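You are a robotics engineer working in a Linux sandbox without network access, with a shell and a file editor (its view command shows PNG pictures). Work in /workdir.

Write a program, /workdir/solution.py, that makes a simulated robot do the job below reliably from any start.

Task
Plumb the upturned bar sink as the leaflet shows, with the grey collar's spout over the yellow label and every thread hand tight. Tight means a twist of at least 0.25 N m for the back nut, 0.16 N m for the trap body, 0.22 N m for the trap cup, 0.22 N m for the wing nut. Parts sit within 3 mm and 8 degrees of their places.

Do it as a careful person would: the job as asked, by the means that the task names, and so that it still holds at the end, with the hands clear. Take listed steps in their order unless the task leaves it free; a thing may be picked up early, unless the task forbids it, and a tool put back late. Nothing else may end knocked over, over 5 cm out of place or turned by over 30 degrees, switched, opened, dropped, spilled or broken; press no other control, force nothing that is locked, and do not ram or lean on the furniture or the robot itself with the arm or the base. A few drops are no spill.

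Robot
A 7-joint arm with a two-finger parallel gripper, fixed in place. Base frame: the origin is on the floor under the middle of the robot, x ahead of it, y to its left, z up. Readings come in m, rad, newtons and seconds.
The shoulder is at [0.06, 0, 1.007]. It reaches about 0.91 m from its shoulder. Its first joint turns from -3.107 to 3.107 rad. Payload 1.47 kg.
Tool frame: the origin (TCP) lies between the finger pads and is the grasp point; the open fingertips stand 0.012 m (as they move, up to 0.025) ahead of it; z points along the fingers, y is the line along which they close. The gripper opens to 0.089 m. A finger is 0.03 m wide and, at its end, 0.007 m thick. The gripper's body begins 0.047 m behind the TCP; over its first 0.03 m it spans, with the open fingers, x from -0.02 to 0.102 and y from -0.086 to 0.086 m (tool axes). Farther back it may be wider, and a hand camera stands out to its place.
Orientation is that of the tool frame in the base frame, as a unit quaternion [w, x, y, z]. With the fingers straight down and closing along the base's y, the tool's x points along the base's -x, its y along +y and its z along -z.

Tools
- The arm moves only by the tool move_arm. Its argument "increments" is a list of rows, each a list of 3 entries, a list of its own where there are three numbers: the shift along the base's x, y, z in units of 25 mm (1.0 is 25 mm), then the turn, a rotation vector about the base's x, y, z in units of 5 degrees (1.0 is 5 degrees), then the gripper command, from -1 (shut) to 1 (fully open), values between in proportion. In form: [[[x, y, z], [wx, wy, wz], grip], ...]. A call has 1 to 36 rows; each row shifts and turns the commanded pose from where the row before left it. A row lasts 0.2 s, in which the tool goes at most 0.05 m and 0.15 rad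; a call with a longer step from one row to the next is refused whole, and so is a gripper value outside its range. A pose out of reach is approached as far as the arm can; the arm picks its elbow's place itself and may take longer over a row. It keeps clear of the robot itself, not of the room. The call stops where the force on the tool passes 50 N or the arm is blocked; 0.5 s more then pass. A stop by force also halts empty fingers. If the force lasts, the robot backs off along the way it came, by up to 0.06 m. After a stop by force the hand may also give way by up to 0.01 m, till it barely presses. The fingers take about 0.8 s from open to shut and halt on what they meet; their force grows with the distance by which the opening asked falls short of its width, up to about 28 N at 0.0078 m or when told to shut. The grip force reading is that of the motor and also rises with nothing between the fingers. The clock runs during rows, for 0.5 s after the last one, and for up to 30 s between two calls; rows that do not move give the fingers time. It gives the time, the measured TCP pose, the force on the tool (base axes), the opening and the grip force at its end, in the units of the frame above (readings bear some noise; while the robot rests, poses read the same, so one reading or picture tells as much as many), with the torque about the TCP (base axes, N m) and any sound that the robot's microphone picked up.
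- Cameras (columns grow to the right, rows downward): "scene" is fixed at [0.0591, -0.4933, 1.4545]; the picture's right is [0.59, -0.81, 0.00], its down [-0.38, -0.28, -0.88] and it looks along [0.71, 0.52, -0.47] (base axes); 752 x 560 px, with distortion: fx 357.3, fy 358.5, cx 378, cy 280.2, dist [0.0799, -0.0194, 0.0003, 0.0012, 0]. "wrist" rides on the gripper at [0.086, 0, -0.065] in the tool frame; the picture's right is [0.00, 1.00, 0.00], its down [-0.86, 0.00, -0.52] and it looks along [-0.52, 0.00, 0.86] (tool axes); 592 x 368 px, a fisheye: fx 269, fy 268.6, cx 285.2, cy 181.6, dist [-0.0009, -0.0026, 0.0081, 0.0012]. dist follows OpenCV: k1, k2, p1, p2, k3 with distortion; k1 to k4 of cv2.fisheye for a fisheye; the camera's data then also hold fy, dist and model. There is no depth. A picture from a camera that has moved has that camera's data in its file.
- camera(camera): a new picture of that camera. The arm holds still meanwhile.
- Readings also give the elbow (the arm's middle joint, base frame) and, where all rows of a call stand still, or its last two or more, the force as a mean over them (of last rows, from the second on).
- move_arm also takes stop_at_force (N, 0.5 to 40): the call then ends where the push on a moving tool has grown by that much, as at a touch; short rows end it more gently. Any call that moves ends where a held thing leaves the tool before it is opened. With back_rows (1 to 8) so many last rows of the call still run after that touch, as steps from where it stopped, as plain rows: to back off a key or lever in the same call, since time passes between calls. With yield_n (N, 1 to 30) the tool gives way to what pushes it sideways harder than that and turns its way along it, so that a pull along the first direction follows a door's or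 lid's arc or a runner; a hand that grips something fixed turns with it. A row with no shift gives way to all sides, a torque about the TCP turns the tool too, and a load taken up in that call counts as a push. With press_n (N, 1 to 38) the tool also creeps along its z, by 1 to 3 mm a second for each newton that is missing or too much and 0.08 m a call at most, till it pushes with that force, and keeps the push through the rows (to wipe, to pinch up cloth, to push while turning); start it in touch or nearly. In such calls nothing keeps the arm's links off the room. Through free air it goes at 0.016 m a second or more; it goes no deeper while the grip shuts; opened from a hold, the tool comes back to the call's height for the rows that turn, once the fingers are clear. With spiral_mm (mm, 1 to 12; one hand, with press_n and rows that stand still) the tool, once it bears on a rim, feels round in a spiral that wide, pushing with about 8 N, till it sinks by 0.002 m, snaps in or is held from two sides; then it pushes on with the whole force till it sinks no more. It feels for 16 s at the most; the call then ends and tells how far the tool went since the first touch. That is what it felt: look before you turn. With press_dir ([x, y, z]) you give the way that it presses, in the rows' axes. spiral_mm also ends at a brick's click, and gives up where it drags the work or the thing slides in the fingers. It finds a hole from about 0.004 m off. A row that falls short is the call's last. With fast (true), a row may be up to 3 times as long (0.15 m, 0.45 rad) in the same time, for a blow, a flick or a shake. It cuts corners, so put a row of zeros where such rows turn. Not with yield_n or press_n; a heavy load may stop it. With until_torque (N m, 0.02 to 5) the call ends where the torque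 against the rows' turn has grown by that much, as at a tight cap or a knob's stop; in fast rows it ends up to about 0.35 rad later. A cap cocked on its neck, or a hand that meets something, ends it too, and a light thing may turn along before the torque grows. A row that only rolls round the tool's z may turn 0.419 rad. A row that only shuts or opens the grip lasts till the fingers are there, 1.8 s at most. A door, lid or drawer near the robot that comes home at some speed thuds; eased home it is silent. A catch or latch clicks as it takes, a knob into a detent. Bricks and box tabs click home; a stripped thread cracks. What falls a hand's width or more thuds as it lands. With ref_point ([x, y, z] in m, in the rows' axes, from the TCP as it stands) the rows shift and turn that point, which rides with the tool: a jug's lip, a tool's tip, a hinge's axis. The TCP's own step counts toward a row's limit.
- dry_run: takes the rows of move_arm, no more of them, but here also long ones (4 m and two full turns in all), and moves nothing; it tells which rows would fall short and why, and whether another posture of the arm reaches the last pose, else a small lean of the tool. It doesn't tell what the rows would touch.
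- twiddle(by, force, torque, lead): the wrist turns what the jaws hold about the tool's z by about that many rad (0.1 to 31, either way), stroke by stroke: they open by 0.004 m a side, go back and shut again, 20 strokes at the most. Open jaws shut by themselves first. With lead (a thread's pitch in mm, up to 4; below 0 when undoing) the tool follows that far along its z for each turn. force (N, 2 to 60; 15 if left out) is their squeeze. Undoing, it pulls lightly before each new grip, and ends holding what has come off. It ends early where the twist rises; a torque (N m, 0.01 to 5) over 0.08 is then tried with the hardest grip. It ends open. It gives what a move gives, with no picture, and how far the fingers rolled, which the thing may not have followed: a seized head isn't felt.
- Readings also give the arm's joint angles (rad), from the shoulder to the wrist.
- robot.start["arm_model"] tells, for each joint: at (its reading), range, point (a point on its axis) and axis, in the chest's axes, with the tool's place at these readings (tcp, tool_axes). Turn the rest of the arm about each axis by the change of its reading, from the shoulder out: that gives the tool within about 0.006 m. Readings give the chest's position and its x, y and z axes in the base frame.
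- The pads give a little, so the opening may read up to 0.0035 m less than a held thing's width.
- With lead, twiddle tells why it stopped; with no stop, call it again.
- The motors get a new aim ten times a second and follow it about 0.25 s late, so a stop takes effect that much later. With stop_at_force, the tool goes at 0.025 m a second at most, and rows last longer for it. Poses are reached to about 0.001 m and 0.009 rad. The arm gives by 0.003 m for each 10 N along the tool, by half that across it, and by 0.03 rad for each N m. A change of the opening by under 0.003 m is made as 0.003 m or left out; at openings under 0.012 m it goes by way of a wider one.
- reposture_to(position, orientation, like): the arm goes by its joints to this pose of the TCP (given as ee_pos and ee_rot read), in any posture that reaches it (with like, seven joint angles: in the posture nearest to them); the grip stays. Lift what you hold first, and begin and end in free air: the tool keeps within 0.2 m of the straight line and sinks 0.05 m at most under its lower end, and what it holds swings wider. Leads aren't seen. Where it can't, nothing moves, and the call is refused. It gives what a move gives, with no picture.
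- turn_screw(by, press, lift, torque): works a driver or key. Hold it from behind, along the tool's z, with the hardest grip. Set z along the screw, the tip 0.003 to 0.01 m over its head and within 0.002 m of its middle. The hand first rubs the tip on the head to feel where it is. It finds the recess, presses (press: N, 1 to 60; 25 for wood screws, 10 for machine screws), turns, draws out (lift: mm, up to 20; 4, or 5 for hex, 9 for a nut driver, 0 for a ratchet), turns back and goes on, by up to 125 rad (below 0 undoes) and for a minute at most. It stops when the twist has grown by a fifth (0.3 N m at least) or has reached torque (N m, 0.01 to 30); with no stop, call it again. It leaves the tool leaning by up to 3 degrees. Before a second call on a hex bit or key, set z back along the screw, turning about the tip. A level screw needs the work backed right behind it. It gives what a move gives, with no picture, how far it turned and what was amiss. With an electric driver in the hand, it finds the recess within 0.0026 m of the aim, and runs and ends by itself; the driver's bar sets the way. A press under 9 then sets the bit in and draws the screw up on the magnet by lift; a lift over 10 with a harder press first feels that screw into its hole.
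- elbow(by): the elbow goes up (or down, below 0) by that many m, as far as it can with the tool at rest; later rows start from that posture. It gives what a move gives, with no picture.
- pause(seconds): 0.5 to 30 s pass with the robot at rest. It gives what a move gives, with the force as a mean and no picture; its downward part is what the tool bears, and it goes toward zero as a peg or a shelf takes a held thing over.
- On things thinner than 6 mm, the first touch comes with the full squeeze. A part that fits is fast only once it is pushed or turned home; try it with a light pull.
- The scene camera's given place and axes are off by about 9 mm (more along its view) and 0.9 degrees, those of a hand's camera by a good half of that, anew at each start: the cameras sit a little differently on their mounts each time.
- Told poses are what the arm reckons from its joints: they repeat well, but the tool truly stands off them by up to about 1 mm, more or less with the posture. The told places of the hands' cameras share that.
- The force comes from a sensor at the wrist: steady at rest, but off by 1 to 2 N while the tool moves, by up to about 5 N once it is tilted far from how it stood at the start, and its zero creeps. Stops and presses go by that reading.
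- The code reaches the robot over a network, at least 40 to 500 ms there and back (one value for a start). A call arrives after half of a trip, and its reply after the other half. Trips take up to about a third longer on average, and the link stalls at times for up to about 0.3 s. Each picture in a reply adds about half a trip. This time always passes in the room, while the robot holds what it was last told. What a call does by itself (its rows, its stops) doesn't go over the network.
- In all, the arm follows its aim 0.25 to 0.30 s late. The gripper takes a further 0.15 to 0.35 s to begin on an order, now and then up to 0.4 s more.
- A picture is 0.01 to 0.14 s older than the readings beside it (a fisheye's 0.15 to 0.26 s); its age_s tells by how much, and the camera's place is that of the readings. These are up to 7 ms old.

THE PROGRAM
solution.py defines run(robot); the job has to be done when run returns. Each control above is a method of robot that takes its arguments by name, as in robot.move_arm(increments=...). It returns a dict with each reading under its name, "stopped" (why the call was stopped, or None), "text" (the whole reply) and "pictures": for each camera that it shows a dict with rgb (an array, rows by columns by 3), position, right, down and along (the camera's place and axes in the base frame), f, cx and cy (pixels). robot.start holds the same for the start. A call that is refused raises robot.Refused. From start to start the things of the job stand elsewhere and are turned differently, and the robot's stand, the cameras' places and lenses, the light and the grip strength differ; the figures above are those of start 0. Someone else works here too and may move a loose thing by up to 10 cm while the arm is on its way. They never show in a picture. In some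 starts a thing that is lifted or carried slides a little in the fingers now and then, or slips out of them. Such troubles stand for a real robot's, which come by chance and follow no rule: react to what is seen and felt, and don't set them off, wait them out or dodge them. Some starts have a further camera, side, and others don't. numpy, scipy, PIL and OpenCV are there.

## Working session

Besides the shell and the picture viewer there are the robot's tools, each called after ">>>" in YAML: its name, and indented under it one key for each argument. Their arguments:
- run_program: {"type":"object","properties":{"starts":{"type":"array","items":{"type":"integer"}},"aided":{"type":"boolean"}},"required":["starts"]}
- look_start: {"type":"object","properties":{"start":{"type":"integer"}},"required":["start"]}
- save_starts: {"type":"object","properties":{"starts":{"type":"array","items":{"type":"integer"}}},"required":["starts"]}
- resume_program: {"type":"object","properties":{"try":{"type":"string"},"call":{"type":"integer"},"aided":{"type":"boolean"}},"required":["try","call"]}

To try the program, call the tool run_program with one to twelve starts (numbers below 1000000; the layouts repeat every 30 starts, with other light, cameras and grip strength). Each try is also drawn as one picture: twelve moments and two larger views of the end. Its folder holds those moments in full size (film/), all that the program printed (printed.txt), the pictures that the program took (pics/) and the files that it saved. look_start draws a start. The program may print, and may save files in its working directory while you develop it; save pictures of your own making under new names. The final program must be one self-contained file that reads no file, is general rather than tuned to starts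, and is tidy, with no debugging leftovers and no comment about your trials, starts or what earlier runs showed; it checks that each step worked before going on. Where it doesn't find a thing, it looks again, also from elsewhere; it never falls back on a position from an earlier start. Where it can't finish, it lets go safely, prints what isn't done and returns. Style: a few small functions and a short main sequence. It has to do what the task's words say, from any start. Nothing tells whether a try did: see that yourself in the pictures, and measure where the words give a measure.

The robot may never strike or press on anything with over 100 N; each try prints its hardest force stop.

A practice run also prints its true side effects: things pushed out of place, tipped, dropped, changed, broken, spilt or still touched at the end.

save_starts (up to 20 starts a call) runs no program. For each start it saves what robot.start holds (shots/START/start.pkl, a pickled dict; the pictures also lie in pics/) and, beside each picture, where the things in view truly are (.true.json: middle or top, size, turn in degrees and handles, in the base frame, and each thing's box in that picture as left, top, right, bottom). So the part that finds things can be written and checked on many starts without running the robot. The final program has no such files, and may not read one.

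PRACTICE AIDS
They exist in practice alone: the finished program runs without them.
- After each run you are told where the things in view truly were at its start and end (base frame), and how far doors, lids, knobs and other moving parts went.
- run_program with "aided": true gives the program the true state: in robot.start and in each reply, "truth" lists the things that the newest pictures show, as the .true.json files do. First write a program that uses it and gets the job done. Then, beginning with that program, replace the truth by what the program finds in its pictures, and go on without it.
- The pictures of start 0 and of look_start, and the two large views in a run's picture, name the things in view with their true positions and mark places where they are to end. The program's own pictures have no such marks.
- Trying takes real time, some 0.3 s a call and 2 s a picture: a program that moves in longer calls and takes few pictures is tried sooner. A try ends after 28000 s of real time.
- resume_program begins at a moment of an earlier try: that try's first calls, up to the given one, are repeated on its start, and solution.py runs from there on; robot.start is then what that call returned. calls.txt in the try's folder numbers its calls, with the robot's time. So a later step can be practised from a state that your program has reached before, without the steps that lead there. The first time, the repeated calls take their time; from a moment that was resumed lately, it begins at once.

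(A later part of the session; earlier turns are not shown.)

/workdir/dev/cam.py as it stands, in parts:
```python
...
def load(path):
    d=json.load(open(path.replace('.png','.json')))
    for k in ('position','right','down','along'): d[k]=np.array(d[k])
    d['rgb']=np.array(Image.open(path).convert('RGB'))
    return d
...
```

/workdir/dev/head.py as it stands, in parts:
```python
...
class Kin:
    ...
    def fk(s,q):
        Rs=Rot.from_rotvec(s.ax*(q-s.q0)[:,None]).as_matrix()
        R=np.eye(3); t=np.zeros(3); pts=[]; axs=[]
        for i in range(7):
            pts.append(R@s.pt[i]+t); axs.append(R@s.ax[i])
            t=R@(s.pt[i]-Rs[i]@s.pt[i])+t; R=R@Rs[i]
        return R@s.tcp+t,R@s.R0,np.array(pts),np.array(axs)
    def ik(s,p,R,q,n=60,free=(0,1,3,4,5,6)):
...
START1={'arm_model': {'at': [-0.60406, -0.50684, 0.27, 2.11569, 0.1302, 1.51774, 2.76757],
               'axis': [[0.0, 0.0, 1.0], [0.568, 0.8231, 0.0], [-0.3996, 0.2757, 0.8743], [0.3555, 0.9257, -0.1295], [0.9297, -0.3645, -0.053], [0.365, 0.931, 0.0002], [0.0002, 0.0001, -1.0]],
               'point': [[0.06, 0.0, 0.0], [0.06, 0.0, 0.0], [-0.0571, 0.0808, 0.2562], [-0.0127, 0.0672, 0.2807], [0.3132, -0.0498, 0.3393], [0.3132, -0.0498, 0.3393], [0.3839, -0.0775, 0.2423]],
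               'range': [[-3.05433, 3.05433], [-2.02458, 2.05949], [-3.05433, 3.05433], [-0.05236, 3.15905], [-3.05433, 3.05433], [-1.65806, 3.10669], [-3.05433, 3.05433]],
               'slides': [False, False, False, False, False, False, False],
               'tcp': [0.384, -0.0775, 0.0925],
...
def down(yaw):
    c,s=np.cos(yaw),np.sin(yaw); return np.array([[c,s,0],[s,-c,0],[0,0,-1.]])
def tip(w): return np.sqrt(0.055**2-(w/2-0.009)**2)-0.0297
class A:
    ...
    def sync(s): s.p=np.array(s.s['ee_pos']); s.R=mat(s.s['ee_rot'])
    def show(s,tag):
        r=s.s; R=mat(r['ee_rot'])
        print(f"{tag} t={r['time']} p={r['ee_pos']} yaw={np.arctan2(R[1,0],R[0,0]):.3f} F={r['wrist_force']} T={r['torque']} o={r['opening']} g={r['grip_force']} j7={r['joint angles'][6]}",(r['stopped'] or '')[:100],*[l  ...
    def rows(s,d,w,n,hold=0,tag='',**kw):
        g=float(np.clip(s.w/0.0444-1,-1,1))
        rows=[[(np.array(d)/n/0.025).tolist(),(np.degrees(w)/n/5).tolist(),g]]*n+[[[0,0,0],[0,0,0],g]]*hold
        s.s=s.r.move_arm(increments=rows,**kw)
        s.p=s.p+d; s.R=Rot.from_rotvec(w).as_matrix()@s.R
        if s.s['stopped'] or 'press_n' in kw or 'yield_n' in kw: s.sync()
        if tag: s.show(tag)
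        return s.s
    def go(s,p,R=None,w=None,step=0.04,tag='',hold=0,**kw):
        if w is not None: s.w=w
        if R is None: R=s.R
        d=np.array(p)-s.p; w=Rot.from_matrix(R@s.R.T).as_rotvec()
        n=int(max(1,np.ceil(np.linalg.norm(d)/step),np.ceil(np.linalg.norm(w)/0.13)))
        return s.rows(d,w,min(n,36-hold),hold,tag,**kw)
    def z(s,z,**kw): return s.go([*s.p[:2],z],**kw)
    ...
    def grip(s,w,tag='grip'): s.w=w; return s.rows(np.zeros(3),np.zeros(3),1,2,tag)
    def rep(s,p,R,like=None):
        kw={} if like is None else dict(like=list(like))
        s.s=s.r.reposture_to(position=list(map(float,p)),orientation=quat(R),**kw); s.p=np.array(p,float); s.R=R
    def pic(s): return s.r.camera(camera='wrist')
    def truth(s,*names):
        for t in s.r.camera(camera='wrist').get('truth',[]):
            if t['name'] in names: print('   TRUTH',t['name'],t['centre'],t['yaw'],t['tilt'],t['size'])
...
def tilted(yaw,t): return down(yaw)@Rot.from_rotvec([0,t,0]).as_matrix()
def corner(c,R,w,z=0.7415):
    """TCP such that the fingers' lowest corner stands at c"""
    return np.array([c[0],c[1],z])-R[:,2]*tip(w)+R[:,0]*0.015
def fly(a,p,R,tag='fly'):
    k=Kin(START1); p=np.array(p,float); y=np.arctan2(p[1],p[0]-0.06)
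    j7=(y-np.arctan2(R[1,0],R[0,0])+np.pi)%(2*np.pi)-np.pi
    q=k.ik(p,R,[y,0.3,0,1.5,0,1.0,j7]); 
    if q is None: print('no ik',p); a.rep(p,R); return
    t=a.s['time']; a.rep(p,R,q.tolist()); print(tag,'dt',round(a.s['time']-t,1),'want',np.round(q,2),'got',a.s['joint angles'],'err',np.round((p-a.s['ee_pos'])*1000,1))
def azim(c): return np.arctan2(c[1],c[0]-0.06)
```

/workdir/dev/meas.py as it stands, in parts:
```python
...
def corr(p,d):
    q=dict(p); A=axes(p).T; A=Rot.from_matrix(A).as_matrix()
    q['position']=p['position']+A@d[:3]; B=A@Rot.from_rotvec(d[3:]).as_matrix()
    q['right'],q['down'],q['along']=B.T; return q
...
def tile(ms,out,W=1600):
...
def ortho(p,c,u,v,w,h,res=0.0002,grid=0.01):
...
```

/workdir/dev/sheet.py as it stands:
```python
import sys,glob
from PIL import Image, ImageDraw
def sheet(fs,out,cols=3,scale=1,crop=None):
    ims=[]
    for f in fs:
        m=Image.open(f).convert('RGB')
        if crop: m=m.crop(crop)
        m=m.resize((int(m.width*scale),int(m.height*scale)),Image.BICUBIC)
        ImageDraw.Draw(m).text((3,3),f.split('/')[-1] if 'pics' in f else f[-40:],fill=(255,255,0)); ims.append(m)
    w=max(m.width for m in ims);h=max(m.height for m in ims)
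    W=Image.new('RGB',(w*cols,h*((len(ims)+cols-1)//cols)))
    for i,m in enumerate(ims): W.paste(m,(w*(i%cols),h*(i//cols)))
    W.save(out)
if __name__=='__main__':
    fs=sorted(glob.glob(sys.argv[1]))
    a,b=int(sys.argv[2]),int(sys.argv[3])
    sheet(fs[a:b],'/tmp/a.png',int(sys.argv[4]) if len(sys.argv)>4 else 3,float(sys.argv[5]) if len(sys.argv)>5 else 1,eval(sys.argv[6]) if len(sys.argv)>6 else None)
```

>>> resume_program:
  try: "018_start1"
  call: 61
  aided: true

```text
start 1: the program ran to its end; ended at 131 s after 37 calls; force stops 0; side effects: none; picture: runs/019_start1/film.png
truly, at the start (base frame, m): bar sink middle [0.474, 0.238, 0.818], turned -89.0 degrees; black gasket middle [0.402, 0.537, 0.758], turned -91.0 degrees; overflow collar middle [0.52, 0.653, 0.749], turned -38.0 degrees; black gasket middle [0.4, 0.461, 0.758], turned -91.0 degrees; dip tube middle [0.329, 0.042, 0.777], turned -28.0 degrees; red seal middle [0.478, 0.535, 0.758], turned -91.0 degrees; blue washer middle [0.476, 0.459, 0.758], turned -91.0 degrees; clamp disc middle [0.608, -0.094, 0.744], turned -147.0 degrees; back nut middle [0.41, 0.627, 0.746], turned -99.0 degrees; trap body middle [0.653, 0.155, 0.765], turned -93.0 degrees; trap cup middle [0.782, 0.008, 0.768], turned 150.0 degrees; wing nut middle [0.479, -0.048, 0.75], turned 82.0 degrees
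truly, at the end (base frame, m): bar sink middle [0.474, 0.238, 0.818], turned -89.0 degrees; black gasket middle [0.474, 0.273, 0.842], turned -134.0 degrees; overflow collar middle [0.472, 0.286, 0.854], turned -89.0 degrees; black gasket middle [0.473, 0.273, 0.894], turned -179.0 degrees; dip tube middle [0.329, 0.042, 0.777], turned -28.0 degrees; red seal middle [0.478, 0.535, 0.758], turned -91.0 degrees; blue washer middle [0.476, 0.459, 0.758], turned -91.0 degrees; clamp disc middle [0.608, -0.094, 0.744], turned -147.0 degrees; back nut middle [0.41, 0.627, 0.746], turned -99.0 degrees; trap body middle [0.653, 0.155, 0.765], turned -93.0 degrees; trap cup middle [0.782, 0.008, 0.768], turned 150.0 degrees; wing nut middle [0.479, -0.048, 0.75], turned 82.0 degrees; seal rest middle [0.439, 0.498, 0.748], turned -91.0 degrees; waste leaflet middle [0.858, 0.294, 0.873], turned -95.0 degrees
, 0.08, 0.0] o=0.0392 g=3.0 j7=-0.599  mean force: [0.12, -0.14, 0.98]
up t=113.4 p=[0.4007, 0.4612, 0.9506] yaw=1.559 F=[0.0, 0.2, 0.2] T=[-0.03, 0.0, 0.0] o=0.0392 g=2.8 j7=-0.604 
   TRUTH black gasket [0.474, 0.273, 0.842] -134.0 0 [0.058, 0.058, 0.005]
   TRUTH black gasket [0.401, 0.461, 0.932] -91.0 0 [0.058, 0.058, 0.005]
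fly dt 2.7 want [0.58 0.1  0.   1.97 0.   1.07 0.58] got [0.606, 0.098, -0.024, 1.976, 0.005, 1.066, 0.583] err [-0.5  0.5 -0.1]
   TRUTH black gasket [0.474, 0.273, 0.842] -134.0 0 [0.058, 0.058, 0.005]
   TRUTH black gasket [0.472, 0.272, 0.911] 179.0 0 [0.058, 0.058, 0.005]
down t=119.3 p=[0.4731, 0.2725, 0.9191] yaw=-0.002 F=[-0.7, 0.4, 3.0] T=[0.0, -0.02, 0.0] o=0.0392 g=3.0 j7=0.579 
   TRUTH black gasket [0.474, 0.273, 0.842] -134.0 0 [0.058, 0.058, 0.005]
   TRUTH black gasket [0.473, 0.273, 0.9] 179.0 0 [0.058, 0.058, 0.005]
open t=121.6 p=[0.4731, 0.2725, 0.9172] yaw=-0.002 F=[0.0, 0.1, 0.2] T=[-0.01, 0.0, 0.01] o=0.0448 g=1.2 j7=0.579  mean force: [0.13, 0.12, -0.03]
   TRUTH black gasket [0.474, 0.273, 0.842] -134.0 0 [0.058, 0.058, 0.005]
   TRUTH black gasket [0.473, 0.273, 0.899] 179.0 0 [0.058, 0.058, 0.005]
open t=124.0 p=[0.4732, 0.2726, 0.916] yaw=-0.002 F=[0.2, 1.3, 0.6] T=[0.0, 0.07, 0.01] o=0.0508 g=1.2 j7=0.579  mean force: [0.09, 0.52, 0.12]
   TRUTH black gasket [0.474, 0.273, 0.842] -134.0 0 [0.058, 0.058, 0.005]
   TRUTH black gasket [0.473, 0.273, 0.898] -179.0 0 [0.058, 0.058, 0.005]
open t=125.7 p=[0.4732, 0.2722, 0.915] yaw=-0.002 F=[-0.1, 0.0, -0.1] T=[-0.01, -0.02, 0.01] o=0.0572 g=6.7 j7=0.579  mean force: [0.12, 0.33, 0.01]
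   TRUTH black gasket [0.474, 0.273, 0.842] -134.0 0 [0.058, 0.058, 0.005]
   TRUTH black gasket [0.473, 0.272, 0.897] -179.0 2 [0.058, 0.058, 0.005]
open t=127.9 p=[0.4732, 0.2724, 0.9152] yaw=-0.002 F=[0.1, 0.2, 0.1] T=[-0.03, 0.01, 0.0] o=0.058 g=0.0 j7=0.579  mean force: [0.06, 0.12, 0.07]
   TRUTH black gasket [0.474, 0.273, 0.842] -134.0 0 [0.058, 0.058, 0.005]
   TRUTH black gasket [0.473, 0.273, 0.894] -179.0 2 [0.058, 0.058, 0.005]
open t=129.5 p=[0.4733, 0.2725, 0.9134] yaw=-0.002 F=[0.1, 0.0, 0.1] T=[0.01, 0.0, 0.01] o=0.064 g=0.0 j7=0.579  mean force: [0.07, 0.05, 0.09]
   TRUTH black gasket [0.474, 0.273, 0.842] -134.0 0 [0.058, 0.058, 0.005]
   TRUTH black gasket [0.473, 0.273, 0.894] -179.0 2 [0.058, 0.058, 0.005]
   TRUTH black gasket [0.474, 0.273, 0.842] -134.0 0 [0.058, 0.058, 0.005]
   TRUTH black gasket [0.473, 0.273, 0.894] -179.0 2 [0.058, 0.058, 0.005]
```

```bash
cd /workdir; head -14 runs/019_start1/printed.txt | cut -c1-220; tail -1 runs/019_start1/calls.txt; python3 dev/sheet.py 'runs/019_start1/pics/*wrist.png' -14 200 4 0.8 '(100,60,480,368)'
```

```text
grip t=89.2 p=[0.4999, -0.2491, 0.7651] yaw=1.049 F=[0.3, 0.1, 0.5] T=[-0.01, 0.04, 0.0] o=0.056 g=28.0 j7=-1.478  mean force: [0.07, 0.2, 0.03]
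up t=91.1 p=[0.4997, -0.2494, 0.9588] yaw=1.049 F=[-0.3, 0.1, -0.3] T=[-0.02, -0.04, 0.0] o=0.056 g=27.8 j7=-1.546 
fly dt 3.4 want [ 0.58  0.09  0.    1.95  0.    1.1  -1.  ] got [0.525, 0.091, 0.059, 1.953, -0.005, 1.096, -1.004] err [-0.7  0.3  0.2]
   TRUTH overflow collar [0.472, 0.286, 0.914] -89.0 0 [0.084, 0.056, 0.018]
down t=101.3 p=[0.4728, 0.2725, 0.8701] yaw=1.591 F=[0.1, 0.1, 0.5] T=[-0.01, 0.02, 0.0] o=0.056 g=28.0 j7=-0.995 stopped in row 21: the force on the tool changed by as much as was asked; the commanded pose now lie
   TRUTH overflow collar [0.472, 0.286, 0.854] -89.0 0 [0.084, 0.056, 0.018]
grip t=103.4 p=[0.4728, 0.2725, 0.8701] yaw=1.591 F=[0.0, 0.0, -0.1] T=[0.0, -0.01, 0.01] o=0.066 g=0.0 j7=-0.995  mean force: [0.03, -0.01, 0.0]
   TRUTH bar sink [0.474, 0.238, 0.818] -89.0 0 [0.3, 0.23, 0.156]
   TRUTH overflow collar [0.472, 0.286, 0.854] -89.0 0 [0.084, 0.056, 0.018]
fly dt 1.7 want [ 0.93  0.36  0.    1.62  0.    1.16 -0.62] got [0.909, 0.365, 0.033, 1.616, -0.016, 1.166, -0.613] err [ 0.2 -0.2  0.1]
grip t=111.0 p=[0.4004, 0.461, 0.7774] yaw=1.559 F=[0.3, 0.0, 1.6] T=[0.01, 0.08, 0.0] o=0.0392 g=3.0 j7=-0.599  mean force: [0.12, -0.14, 0.98]
up t=113.4 p=[0.4007, 0.4612, 0.9506] yaw=1.559 F=[0.0, 0.2, 0.2] T=[-0.03, 0.0, 0.0] o=0.0392 g=2.8 j7=-0.604 
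   TRUTH black gasket [0.474, 0.273, 0.842] -134.0 0 [0.058, 0.058, 0.005]
   TRUTH black gasket [0.401, 0.461, 0.932] -91.0 0 [0.058, 0.058, 0.005]
98 130.9 s camera
```

View /tmp/a.png

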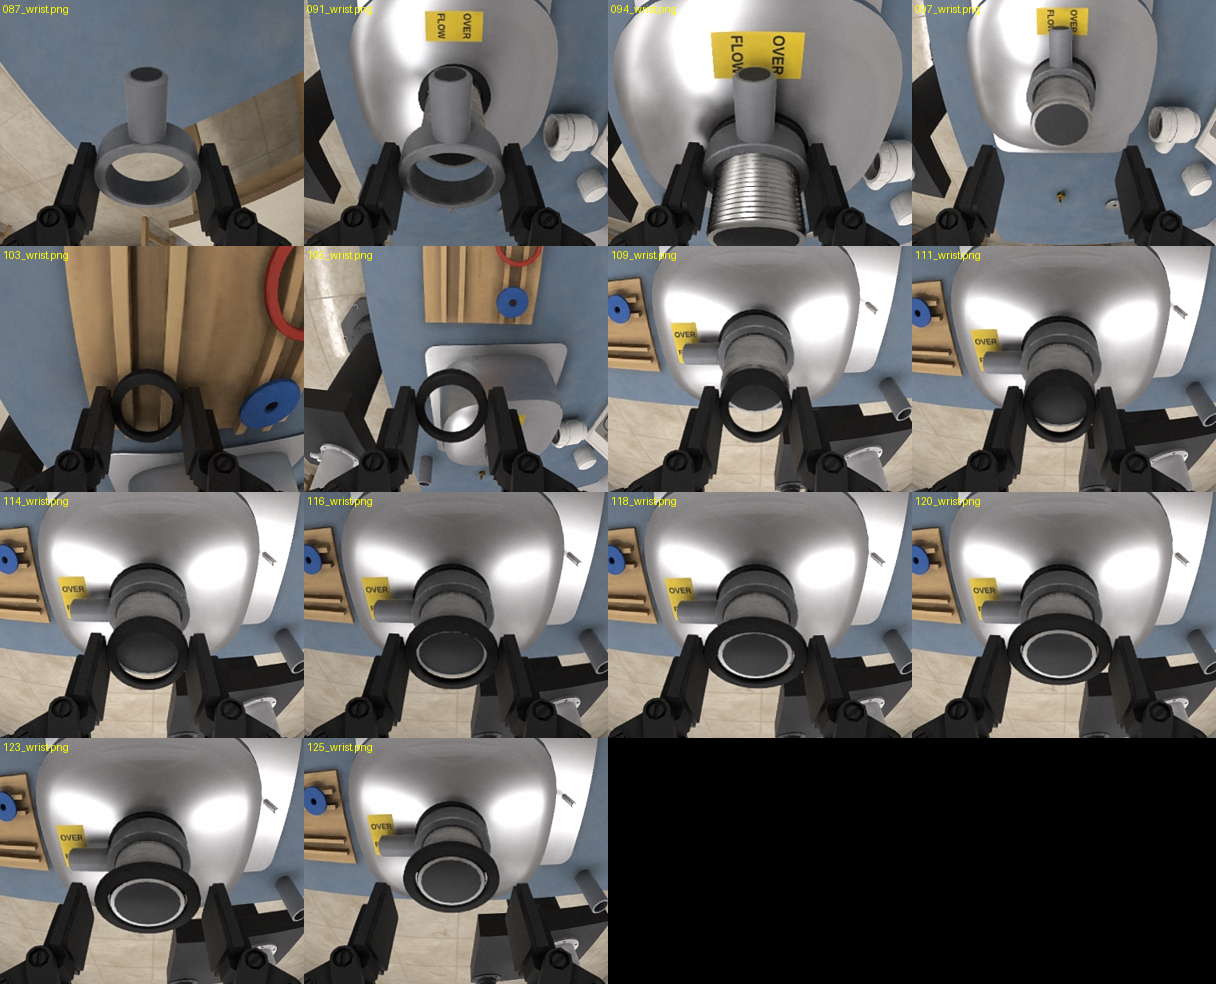

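```bash
cd /workdir; cat dev/head.py > solution.py; cat >> solution.py <<'E'
def run(robot):
    a=A(robot,w=0.064)
    tail=np.array([0.4727,0.2729]); S=np.array([0.5,-0.249])
    a.go([*tail,0.925],w=0.051,hold=2)
    a.z(0.863+tip(0.051)-0.008,step=0.003,stop_at_force=30,hold=2,tag='push'); a.truth('black gasket','overflow collar')
    a.z(0.96)
    c=np.array([0.409,0.627]); y=azim(c); R=tilted(y,np.radians(20)); p=corner(c-0.006*R[:2,0],R,0.056)
    fly(a,p+[-0.02,-0.04,0.19],R); a.go(p+[0,0,0.04],w=0.07); a.go(p,step=0.005,stop_at_force=4,tag='at'); a.grip(0.045); a.go(p+[-0.02,-0.04,0.19],tag='up'); a.truth('back nut')
    R=tilted(azim(S)+1.57,np.radians(20)); p=corner(S-0.006*R[:2,0],R,0.056)
    fly(a,[*p[:2],0.96],R); a.go(p+[0,0,0.01]); a.go(p-[0,0,0.004],step=0.003,stop_at_force=3,tag='set'); print(a.s['joint angles']); a.grip(0.07); a.z(0.82)
    fly(a,[*S,0.82],down(azim(S))); a.truth('back nut')
    a.z(0.7425+tip(0.056),step=0.01); a.grip(0.045); a.z(0.96,tag='up'); a.pic()
    fly(a,[*tail,0.96],down(2.0)); a.z(0.93,step=0.02,hold=1); a.truth('back nut')
    a.z(0.89+tip(0.056),step=0.002,stop_at_force=4,tag='down'); a.truth('back nut')
    a.rows(O,O,3,0,'press',press_n=4); a.truth('back nut')
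    for i in range(4):
        a.rows(O,-Z*0.8,4,0,'turn',press_n=4)
    a.truth('back nut','bar sink')
E
```

```text
(no output)
```

>>> resume_program:
  try: "019_start1"
  call: 98
  aided: true

```text
start 1: the program ran to its end; ended at 184 s after 33 calls; force stops 0; side effects: waste nut is still touched; picture: runs/020_start1/film.png
truly, at the start (base frame, m): bar sink middle [0.474, 0.238, 0.818], turned -89.0 degrees; black gasket middle [0.402, 0.537, 0.758], turned -91.0 degrees; overflow collar middle [0.52, 0.653, 0.749], turned -38.0 degrees; black gasket middle [0.4, 0.461, 0.758], turned -91.0 degrees; dip tube middle [0.329, 0.042, 0.777], turned -28.0 degrees; red seal middle [0.478, 0.535, 0.758], turned -91.0 degrees; blue washer middle [0.476, 0.459, 0.758], turned -91.0 degrees; clamp disc middle [0.608, -0.094, 0.744], turned -147.0 degrees; back nut middle [0.41, 0.627, 0.746], turned -99.0 degrees; trap body middle [0.653, 0.155, 0.765], turned -93.0 degrees; trap cup middle [0.782, 0.008, 0.768], turned 150.0 degrees; wing nut middle [0.479, -0.048, 0.75], turned 82.0 degrees
truly, at the end (base frame, m): bar sink middle [0.474, 0.238, 0.818], turned -89.0 degrees; black gasket middle [0.474, 0.273, 0.842], turned -134.0 degrees; overflow collar middle [0.472, 0.286, 0.854], turned -89.0 degrees; black gasket middle [0.474, 0.273, 0.865], turned -179.0 degrees; dip tube middle [0.329, 0.042, 0.777], turned -28.0 degrees; red seal middle [0.478, 0.535, 0.758], turned -91.0 degrees; blue washer middle [0.476, 0.459, 0.758], turned -91.0 degrees; back nut middle [0.473, 0.273, 0.88], turned -140.0 degrees; trap body middle [0.653, 0.155, 0.765], turned -93.0 degrees; trap cup middle [0.782, 0.008, 0.768], turned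 150.0 degrees; wing nut middle [0.479, -0.048, 0.75], turned 82.0 degrees; seal rest middle [0.439, 0.498, 0.748], turned -91.0 degrees; waste leaflet middle [0.858, 0.294, 0.873], turned -95.0 degrees
T=[-0.14, 0.1, 0.01] o=0.0552 g=26.0 j7=0.024  mean force: [0.44, 0.75, 0.37]
up t=148.6 p=[0.3892, 0.5882, 0.958] yaw=1.065 F=[0.3, 0.7, 0.0] T=[-0.11, 0.05, 0.0] o=0.0552 g=25.7 j7=0.017 
   TRUTH back nut [0.389, 0.587, 0.936] -99.0 0 [0.056, 0.056, 0.012]
fly dt 3.3 want [-0.66  0.16  0.    1.89  0.38  1.17 -1.87] got [-0.614, 0.155, -0.045, 1.892, 0.384, 1.176, -1.88] err [ 0.5 -0.2 -0.5]
set t=155.6 p=[0.5009, -0.2479, 0.7686] yaw=1.055 F=[0.1, 0.3, 0.5] T=[-0.07, 0.03, -0.01] o=0.0552 g=25.9 j7=-2.094 stopped in row 5: the force on the tool changed by as much as was asked; the commanded pose now lies
[-0.623, 0.468, 0.0, 2.046, 0.531, 0.742, -2.094]
grip t=157.3 p=[0.501, -0.2478, 0.7686] yaw=1.055 F=[0.5, 0.7, 0.3] T=[-0.11, 0.07, 0.0] o=0.07 g=0.0 j7=-2.094  mean force: [0.25, 0.6, 0.28]
fly dt 3.3 want [-0.51  0.32  0.    2.08  0.    0.74  0.  ] got [-0.503, 0.319, -0.012, 2.087, 0.007, 0.735, -0.009] err [ 0.  -0.4 -0.5]
   TRUTH back nut [0.5, -0.249, 0.746] -100.0 0 [0.056, 0.056, 0.012]
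grip t=165.9 p=[0.4997, -0.2485, 0.7646] yaw=-0.511 F=[0.0, 0.1, 0.0] T=[-0.02, 0.01, -0.01] o=0.0552 g=24.9 j7=-0.014  mean force: [0.03, 0.18, 0.03]
up t=167.6 p=[0.4997, -0.2484, 0.9594] yaw=-0.511 F=[0.3, 0.6, -0.8] T=[-0.09, 0.05, -0.01] o=0.0552 g=25.4 j7=-0.007 
fly dt 3.6 want [ 0.58  0.09  0.    1.95  0.    1.1  -1.42] got [0.557, 0.093, 0.028, 1.953, -0.007, 1.096, -1.408] err [-0.6  0.2  0.5]
   TRUTH back nut [0.473, 0.273, 0.912] 44.0 0 [0.056, 0.056, 0.012]
down t=175.6 p=[0.4732, 0.2725, 0.9118] yaw=1.997 F=[0.0, 0.0, -0.1] T=[0.01, -0.03, 0.0] o=0.0552 g=25.1 j7=-1.405 
   TRUTH back nut [0.473, 0.273, 0.893] 44.0 0 [0.056, 0.056, 0.012]
press t=177.2 p=[0.473, 0.2725, 0.906] yaw=1.997 F=[0.1, 0.1, 0.0] T=[0.0, 0.0, 0.0] o=0.0552 g=24.9 j7=-1.405  mean force: [0.06, 0.17, -0.02]
   TRUTH back nut [0.473, 0.273, 0.888] 44.0 0 [0.056, 0.056, 0.012]
turn t=179.1 p=[0.4728, 0.2721, 0.8996] yaw=1.201 F=[1.1, 0.6, -1.9] T=[0.02, -0.01, 0.02] o=0.0548 g=25.1 j7=-0.618 
turn t=180.7 p=[0.4725, 0.2724, 0.8993] yaw=0.399 F=[-2.4, -1.7, 4.8] T=[-0.03, 0.11, 0.04] o=0.0548 g=25.4 j7=0.173 
turn t=182.3 p=[0.4725, 0.2729, 0.8989] yaw=-0.397 F=[-2.3, 0.5, 2.7] T=[-0.06, 0.03, 0.03] o=0.0548 g=24.6 j7=0.962 
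turn t=183.8 p=[0.4729, 0.2733, 0.8986] yaw=-1.204 F=[-3.3, 0.1, 4.7] T=[-0.08, 0.06, 0.04] o=0.0548 g=24.7 j7=1.763 
   TRUTH bar sink [0.474, 0.238, 0.818] -89.0 0 [0.3, 0.23, 0.156]
   TRUTH back nut [0.473, 0.273, 0.88] -140.0 0 [0.056, 0.056, 0.012]
```

```bash
cd /workdir; head -12 runs/020_start1/printed.txt | cut -c1-200; tail -1 runs/020_start1/calls.txt
```

```text
push t=136.7 p=[0.4744, 0.2742, 0.8899] yaw=-0.004 F=[-4.9, -2.9, 20.4] T=[-0.43, 0.17, -0.02] o=0.0532 g=5.7 j7=0.593  mean force: [-5.02, -2.91, 20.29]
   TRUTH black gasket [0.474, 0.273, 0.842] -134.0 0 [0.058, 0.058, 0.005]
   TRUTH overflow collar [0.472, 0.286, 0.854] -89.0 0 [0.084, 0.056, 0.018]
   TRUTH black gasket [0.474, 0.273, 0.865] -179.0 0 [0.058, 0.058, 0.005]
fly dt 1.6 want [ 1.06  0.46  0.    1.57  0.    0.76 -0.  ] got [1.04, 0.457, 0.024, 1.576, -0.014, 0.757, 0.005] err [ 0.9  0.2 -0.5]
at t=145.0 p=[0.4093, 0.6282, 0.7682] yaw=1.065 F=[0.5, 0.6, 0.2] T=[-0.09, 0.07, 0.01] o=0.07 g=0.1 j7=0.024 
grip t=146.7 p=[0.4093, 0.6283, 0.7685] yaw=1.065 F=[0.7, 0.9, 0.7] T=[-0.14, 0.1, 0.01] o=0.0552 g=26.0 j7=0.024  mean force: [0.44, 0.75, 0.37]
up t=148.6 p=[0.3892, 0.5882, 0.958] yaw=1.065 F=[0.3, 0.7, 0.0] T=[-0.11, 0.05, 0.0] o=0.0552 g=25.7 j7=0.017 
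   TRUTH back nut [0.389, 0.587, 0.936] -99.0 0 [0.056, 0.056, 0.012]
fly dt 3.3 want [-0.66  0.16  0.    1.89  0.38  1.17 -1.87] got [-0.614, 0.155, -0.045, 1.892, 0.384, 1.176, -1.88] err [ 0.5 -0.2 -0.5]
set t=155.6 p=[0.5009, -0.2479, 0.7686] yaw=1.055 F=[0.1, 0.3, 0.5] T=[-0.07, 0.03, -0.01] o=0.0552 g=25.9 j7=-2.094 stopped in row 5: the force on the tool changed by as much as was asked; the comman
[-0.623, 0.468, 0.0, 2.046, 0.531, 0.742, -2.094]
131 184.1 s camera
```

```bash
cd /workdir; cat dev/head.py > solution.py; cat >> solution.py <<'E'
def run(robot):
    a=A(robot,w=0.045)
    for i in range(3):
        a.s=robot.twiddle(by=31,force=15,torque=0.34,lead=2.5); a.sync(); a.show('twiddle'); print(a.s['text'][:900]); a.truth('back nut','bar sink','overflow collar','black gasket')
        if 'torque' in (a.s['stopped'] or '') or a.p[2]<0.894: break
E
```

```text
(no output)
```

>>> resume_program:
  try: "020_start1"
  call: 131
  aided: true

```text
start 1: the program ran to its end; ended at 255 s after 2 calls; force stops 0; side effects: none; picture: runs/021_start1/film.png
truly, at the start (base frame, m): bar sink middle [0.474, 0.238, 0.818], turned -89.0 degrees; black gasket middle [0.402, 0.537, 0.758], turned -91.0 degrees; overflow collar middle [0.52, 0.653, 0.749], turned -38.0 degrees; black gasket middle [0.4, 0.461, 0.758], turned -91.0 degrees; dip tube middle [0.329, 0.042, 0.777], turned -28.0 degrees; red seal middle [0.478, 0.535, 0.758], turned -91.0 degrees; blue washer middle [0.476, 0.459, 0.758], turned -91.0 degrees; clamp disc middle [0.608, -0.094, 0.744], turned -147.0 degrees; back nut middle [0.41, 0.627, 0.746], turned -99.0 degrees; trap body middle [0.653, 0.155, 0.765], turned -93.0 degrees; trap cup middle [0.782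, 0.008, 0.768], turned 150.0 degrees; wing nut middle [0.479, -0.048, 0.75], turned 82.0 degrees
truly, at the end (base frame, m): bar sink middle [0.471, 0.239, 0.818], turned -92.0 degrees; black gasket middle [0.472, 0.274, 0.842], turned -137.0 degrees; overflow collar middle [0.471, 0.287, 0.854], turned -91.0 degrees; black gasket middle [0.473, 0.274, 0.865], turned 178.0 degrees; dip tube middle [0.329, 0.042, 0.777], turned -28.0 degrees; red seal middle [0.478, 0.535, 0.758], turned -91.0 degrees; blue washer middle [0.476, 0.459, 0.758], turned -91.0 degrees; back nut middle [0.472, 0.274, 0.874], turned -13.0 degrees; trap body middle [0.653, 0.155, 0.765], turned -93.0 degrees; trap cup middle [0.782, 0.008, 0.768], turned 150.0 degrees; wing nut middle [0.479, -0.048, 0.75], turned 82.0 degrees; seal rest middle [0.439, 0.498, 0.748], turned -91.0 degrees; waste leaflet middle [0.858, 0.294, 0.873], turned -95.0 degrees
twiddle t=254.4 p=[0.4727, 0.2724, 0.8936] yaw=-0.969 F=[0.2, 0.5, -0.2] T=[-0.07, 0.01, 0.0] o=0.0684 g=0.1 j7=1.559 the twist at the wrist rose to the torque asked for mean force: [-0.06, 0.35, -0.3] fingers rolled: 15.673 strokes: 7 stopped: the twist at the wrist rose to the torque asked for
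time: 254.4
ee_pos: [0.4727, 0.2724, 0.8936]
ee_rot: [0.005, 0.885, -0.466, -0.007]
wrist_force: [0.2, 0.5, -0.2]
mean force: [-0.06, 0.35, -0.3]
torque: [-0.07, 0.01, 0.0]
opening: 0.0684
grip_force: 0.1
joint angles: [0.49, 0.175, 0.094, 2.044, -0.012, 0.939, 1.559]
elbow: [0.1478, 0.0528, 1.286]
chest position: [-0.0001, -0.0002, 1.007]
chest axes: [[1.0, 0.0, 0.0], [0.0, 1.0, 0.0], [0.0, 0.0, 1.0]]
fingers rolled: 15.673
strokes: 7
stopped: the twist at the wrist rose to the torque asked for
   TRUTH bar sink [0.471, 0.239, 0.818] -92.0 0 [0.3, 0.23, 0.156]
   TRUTH black gasket [0.472, 0.274, 0.842] -137.0 0 [0.058, 0.058, 0.005]
   TRUTH overflow collar [0.471, 0.287, 0.854] -91.0 0 [0.084, 0.056, 0.018]
   TRUTH black gasket [0.473, 0.274, 0.865] 178.0 0 [0.058, 0.058, 0.005]
   TRUTH back nut [0.472, 0.274, 0.874] -13.0 0 [0.056, 0.056, 0.012]
```

```bash
cd /workdir; tail -1 runs/021_start1/calls.txt; cat > dev/t.py <<'E'
from head import *
k=Kin(START1); np.set_printoptions(precision=3,suppress=True)
for S in ([0.5,-0.249],[0.42,-0.2],[0.55,-0.3]):
  y=azim(S)
  for t in (90,60):
    for dy in (-135,-90,-60,60,90,135):
        R=tilted(y+np.radians(dy),np.radians(t)); p=np.array([*S,0.814])
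        q=k.ik(p,R,[y,0.3,0,1.5,0,1.0,-np.radians(dy)])
        print(S,t,dy,q,None if q is None else k.fk(q)[2][4])
E
cd dev; python3 t.py
```

```text
133 254.6 s camera
[0.5, -0.249] 90 -135 None None
[0.5, -0.249] 90 -90 [-0.029  0.996  0.     1.559 -1.156  1.832  2.611] [ 0.588 -0.015  0.88 ]
[0.5, -0.249] 90 -60 [-0.006  0.737  0.     2.093 -1.584  1.567  2.83 ] [ 0.475 -0.002  0.886]
[0.5, -0.249] 90 60 [-1.024  0.737  0.     2.093  1.585  1.566 -2.83 ] [ 0.276 -0.354  0.886]
[0.5, -0.249] 90 90 [-1.001  0.996  0.     1.56   1.156  1.832 -2.611] [ 0.345 -0.445  0.88 ]
[0.5, -0.249] 90 135 None None
[0.5, -0.249] 60 -135 [-0.265  1.125  0.     0.932 -0.51   2.01   2.62 ] [ 0.664 -0.164  0.994]
[0.5, -0.249] 60 -90 [-0.136  0.653  0.     1.808 -0.96   1.383  2.504] [ 0.551 -0.067  0.99 ]
[0.5, -0.249] 60 -60 [-0.168  0.419  0.     2.214 -1.441  1.035  2.549] [ 0.456 -0.067  0.992]
[0.5, -0.249] 60 60 [-0.862  0.419  0.     2.214  1.442  1.035 -2.55 ] [ 0.321 -0.305  0.992]
[0.5, -0.249] 60 90 [-0.894  0.653  0.     1.808  0.96   1.382 -2.504] [ 0.37  -0.386  0.99 ]
[0.5, -0.249] 60 135 [-0.765  1.125  0.     0.933  0.51   2.009 -2.62 ] [ 0.512 -0.433  0.994]
[0.42, -0.2] 90 -135 [-0.17   1.219  0.     1.098 -0.616  2.294  2.704] [ 0.648 -0.101  0.883]
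[0.42, -0.2] 90 -90 [ 0.062  0.82   0.     1.91  -1.04   1.788  2.79 ] [0.517 0.028 0.885]
[0.42, -0.2] 90 -60 [ 0.135  0.624  0.     2.352 -1.454  1.59   2.977] [0.403 0.047 0.889]
[0.42, -0.2] 90 60 [-1.149  0.624  0.     2.352  1.455  1.59  -2.978] [ 0.202 -0.316  0.889]
[0.42, -0.2] 90 90 [-1.076  0.82   0.     1.911  1.041  1.788 -2.79 ] [ 0.277 -0.403  0.885]
[0.42, -0.2] 90 135 [-0.844  1.219  0.     1.099  0.617  2.293 -2.704] [ 0.457 -0.446  0.883]
[0.42, -0.2] 60 -135 [-0.234  0.759  0.     1.588 -0.447  1.761  2.777] [ 0.584 -0.125  0.999]
[0.42, -0.2] 60 -90 [-0.059  0.446  0.     2.154 -0.932  1.334  2.643] [ 0.476 -0.025  0.995]
[0.42, -0.2] 60 -60 [-0.064  0.228  0.     2.508 -1.418  1.062  2.675] [ 0.383 -0.021  0.996]
[0.42, -0.2] 60 60 [-0.95   0.228  0.     2.509  1.419  1.062 -2.676] [ 0.248 -0.263  0.996]
[0.42, -0.2] 60 90 [-0.955  0.445  0.     2.155  0.933  1.333 -2.643] [ 0.301 -0.34   0.995]
[0.42, -0.2] 60 135 [-0.78   0.759  0.     1.588  0.448  1.76  -2.777] [ 0.443 -0.379  0.999]
[0.55, -0.3] 90 -135 None None
[0.55, -0.3] 90 -90 [-0.11   1.179  0.     1.214 -1.239  1.865  2.442] [ 0.637 -0.064  0.872]
[0.55, -0.3] 90 -60 [-0.112  0.846  0.     1.864 -1.649  1.535  2.712] [ 0.525 -0.052  0.883]
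[0.55, -0.3] 90 60 [-0.986  0.846  0.     1.865  1.65   1.535 -2.712] [ 0.318 -0.39   0.883]
[0.55, -0.3] 90 90 [-0.988  1.179  0.     1.215  1.24   1.864 -2.443] [ 0.379 -0.485  0.872]
[0.55, -0.3] 90 135 None None
[0.55, -0.3] 60 -135 None None
[0.55, -0.3] 60 -90 [-0.207  0.836  0.     1.494 -0.966  1.438  2.381] [ 0.603 -0.114  0.985]
[0.55, -0.3] 60 -60 [-0.25   0.568  0.     1.971 -1.424  1.023  2.437] [ 0.506 -0.114  0.988]
[0.55, -0.3] 60 60 [-0.848  0.568  0.     1.971  1.425  1.022 -2.437] [ 0.364 -0.345  0.988]
[0.55, -0.3] 60 90 [-0.892  0.835  0.     1.495  0.967  1.437 -2.381] [ 0.408 -0.431  0.985]
[0.55, -0.3] 60 135 None None
```

```bash
cd /workdir; cat dev/head.py > solution.py; cat >> solution.py <<'E'
def run(robot):
    a=A(robot,w=0.068)
    tail=np.array([0.4715,0.274]); S=np.array([0.5,-0.249])
    a.z(0.96)
    c=np.array([0.6928,0.1686]); R=down(np.radians(-3))
    fly(a,[*c,0.96],R); a.z(0.86,w=0.062,hold=1); a.pic()
    a.z(0.757+tip(0.046),step=0.005,stop_at_force=4,tag='at'); a.pic(); a.grip(0.035); a.pic(); a.z(0.96,tag='up'); a.truth('trap body')
    fly(a,[*S,0.96],down(azim(S)-1.05)); a.truth('trap body')
    R=tilted(azim(S)-1.05,np.pi/2)
    k=Kin(START1); q=k.ik(np.array([*S,0.9]),R,[-0.006,0.6,0,2.093,-1.584,1.567,2.83]); print(q)
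    a.rep([*S,0.9],R,q.tolist()); a.show('flipped'); a.truth('trap body')
    a.z(0.83); print(a.s['joint angles']); a.z(0.81,step=0.003,stop_at_force=3,tag='set'); a.truth('trap body'); a.grip(0.062); a.z(0.95); a.truth('trap body')
    fly(a,[*S,0.95],down(azim(S))); a.z(0.89,hold=1); a.truth('trap body')
E
```

```text
(no output)
```

>>> resume_program:
  try: "021_start1"
  call: 133
  aided: true

```text
start 1: the program ran to its end; ended at 289 s after 23 calls; force stops 0; side effects: none; picture: runs/022_start1/film.png
truly, at the start (base frame, m): bar sink middle [0.474, 0.238, 0.818], turned -89.0 degrees; black gasket middle [0.402, 0.537, 0.758], turned -91.0 degrees; overflow collar middle [0.52, 0.653, 0.749], turned -38.0 degrees; black gasket middle [0.4, 0.461, 0.758], turned -91.0 degrees; dip tube middle [0.329, 0.042, 0.777], turned -28.0 degrees; red seal middle [0.478, 0.535, 0.758], turned -91.0 degrees; blue washer middle [0.476, 0.459, 0.758], turned -91.0 degrees; clamp disc middle [0.608, -0.094, 0.744], turned -147.0 degrees; back nut middle [0.41, 0.627, 0.746], turned -99.0 degrees; trap body middle [0.653, 0.155, 0.765], turned -93.0 degrees; trap cup middle [0.782, 0.008, 0.768], turned 150.0 degrees; wing nut middle [0.479, -0.048, 0.75], turned 82.0 degrees
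truly, at the end (base frame, m): bar sink middle [0.471, 0.239, 0.818], turned -92.0 degrees; black gasket middle [0.472, 0.274, 0.842], turned -137.0 degrees; overflow collar middle [0.471, 0.287, 0.854], turned -91.0 degrees; black gasket middle [0.473, 0.274, 0.865], turned 178.0 degrees; dip tube middle [0.329, 0.042, 0.777], turned -28.0 degrees; red seal middle [0.478, 0.535, 0.758], turned -91.0 degrees; blue washer middle [0.476, 0.459, 0.758], turned -91.0 degrees; clamp disc middle [0.608, -0.094, 0.744], turned -147.0 degrees; back nut middle [0.472, 0.274, 0.874], turned -13.0 degrees; trap body middle [0.485, -0.265, 0.777], turned 102.0 degrees; trap cup middle [0.782, 0.008, 0.768], turned 150.0 degrees; wing nut middle [0.479, -0.048, 0.75], turned 82.0 degrees
fly dt 2.3 want [0.26 0.7  0.   1.07 0.   1.37 0.31] got [0.251, 0.702, 0.012, 1.065, -0.005, 1.379, 0.318] err [-0.5  0.1  0.4]
at t=265.6 p=[0.6932, 0.1686, 0.7803] yaw=-0.058 F=[0.0, 0.4, 0.1] T=[-0.07, -0.02, 0.0] o=0.0624 g=0.1 j7=0.321 
grip t=268.2 p=[0.6931, 0.1685, 0.7804] yaw=-0.056 F=[-0.2, 0.2, 0.0] T=[-0.06, -0.04, 0.01] o=0.044 g=25.0 j7=0.321  mean force: [-0.13, 0.17, 0.07]
up t=270.2 p=[0.6927, 0.1685, 0.9585] yaw=-0.056 F=[0.2, 0.2, -1.6] T=[-0.03, -0.01, -0.01] o=0.044 g=24.9 j7=0.321 
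   TRUTH trap body [0.653, 0.156, 0.945] -94.0 90 [0.057, 0.089, 0.074]
fly dt 2.3 want [-0.52  0.13  0.    1.91  0.    1.11  1.05] got [-0.487, 0.124, -0.03, 1.913, 0.0, 1.107, 1.052] err [ 0.9  0.  -0.3]
   TRUTH trap body [0.484, -0.21, 0.944] 178.0 90 [0.057, 0.089, 0.074]
[-0.00580599  0.4889624   0.          2.19422119 -1.58085335  1.56588227
  2.6830825 ]
flipped t=276.0 p=[0.4999, -0.2488, 0.9002] yaw=0.000 F=[0.3, -0.4, -2.4] T=[-0.26, 0.0, -0.07] o=0.044 g=24.4 j7=2.681 
   TRUTH trap body [0.485, -0.265, 0.862] 102.0 0 [0.057, 0.089, 0.074]
[-0.005, 0.691, 0.0, 2.112, -1.581, 1.566, 2.8]
set t=279.6 p=[0.5001, -0.2494, 0.8159] yaw=0.000 F=[0.3, 0.0, -1.9] T=[-0.33, 0.03, -0.07] o=0.0436 g=24.8 j7=2.824 stopped in row 7: the force on the tool changed by as much as was asked; the commanded pose now lies
   TRUTH trap body [0.485, -0.265, 0.777] 102.0 0 [0.057, 0.089, 0.074]
grip t=281.6 p=[0.5001, -0.2494, 0.816] yaw=0.000 F=[0.5, -0.2, -2.1] T=[-0.31, 0.01, -0.09] o=0.062 g=0.0 j7=2.824  mean force: [0.24, -0.2, -2.04]
   TRUTH trap body [0.485, -0.265, 0.777] 102.0 0 [0.057, 0.089, 0.074]
fly dt 4.1 want [-0.51  0.13  0.    1.93  0.    1.08  0.  ] got [-0.534, 0.136, 0.021, 1.923, -0.007, 1.086, 0.007] err [-0.5  0.2 -0.6]
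   TRUTH trap body [0.485, -0.265, 0.777] 102.0 0 [0.057, 0.089, 0.074]
```

```bash
cd /workdir; head -8 runs/022_start1/printed.txt | cut -c1-200; tail -1 runs/022_start1/calls.txt; python3 dev/sheet.py 'runs/022_start1/pics/*wrist.png' -9 400 3 0.8
```

```text
fly dt 2.3 want [0.26 0.7  0.   1.07 0.   1.37 0.31] got [0.251, 0.702, 0.012, 1.065, -0.005, 1.379, 0.318] err [-0.5  0.1  0.4]
at t=265.6 p=[0.6932, 0.1686, 0.7803] yaw=-0.058 F=[0.0, 0.4, 0.1] T=[-0.07, -0.02, 0.0] o=0.0624 g=0.1 j7=0.321 
grip t=268.2 p=[0.6931, 0.1685, 0.7804] yaw=-0.056 F=[-0.2, 0.2, 0.0] T=[-0.06, -0.04, 0.01] o=0.044 g=25.0 j7=0.321  mean force: [-0.13, 0.17, 0.07]
up t=270.2 p=[0.6927, 0.1685, 0.9585] yaw=-0.056 F=[0.2, 0.2, -1.6] T=[-0.03, -0.01, -0.01] o=0.044 g=24.9 j7=0.321 
   TRUTH trap body [0.653, 0.156, 0.945] -94.0 90 [0.057, 0.089, 0.074]
fly dt 2.3 want [-0.52  0.13  0.    1.91  0.    1.11  1.05] got [-0.487, 0.124, -0.03, 1.913, 0.0, 1.107, 1.052] err [ 0.9  0.  -0.3]
   TRUTH trap body [0.484, -0.21, 0.944] 178.0 90 [0.057, 0.089, 0.074]
[-0.00580599  0.4889624   0.          2.19422119 -1.58085335  1.56588227
156 288.8 s camera
```

View /tmp/a.png

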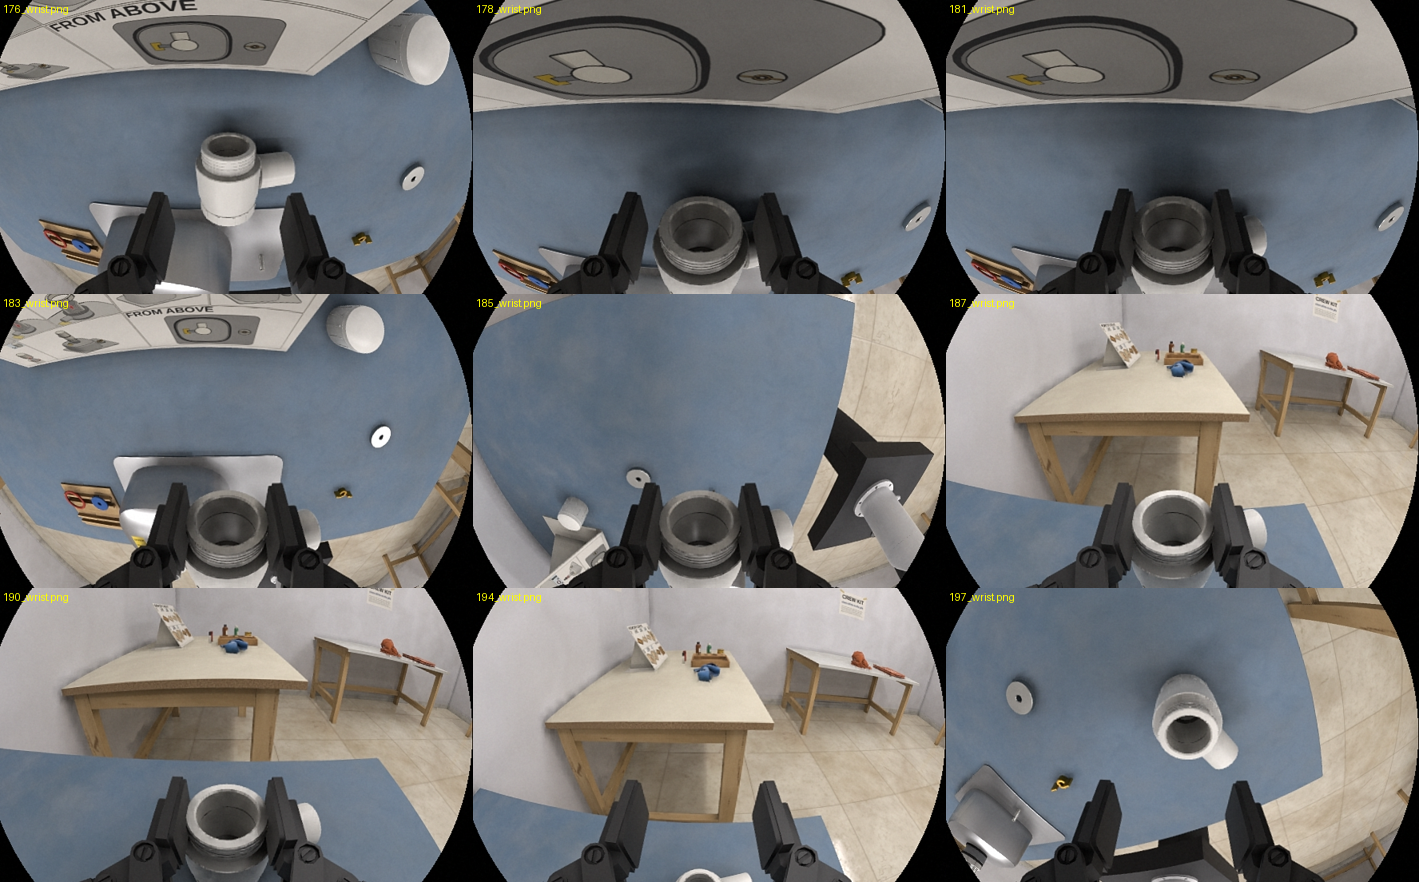

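```bash
cd /workdir/dev; cat > t.py <<'E'
from meas import *
D=np.load('d1b.npy'); L=lambda n: corr(load(f'../runs/022_start1/pics/{n:03d}_wrist.png'),D)
ms=[ortho(L(197),[0.5,-0.262,0.814],[1,0,0],[0,1,0],0.06,0.06,0.0002)]
p=corr(load(sorted(__import__('glob').glob('../runs/021_start1/pics/*wrist.png'))[-1]),D)
ms.append(p['rgb'])
ms.append(ortho(L(176),[0.66,0.17,0.768],[1,0,0],[0,1,0],0.06,0.06,0.0002))
tile(ms,'/tmp/a.png',2050)
E
python3 t.py
```

```text
(no output)
```

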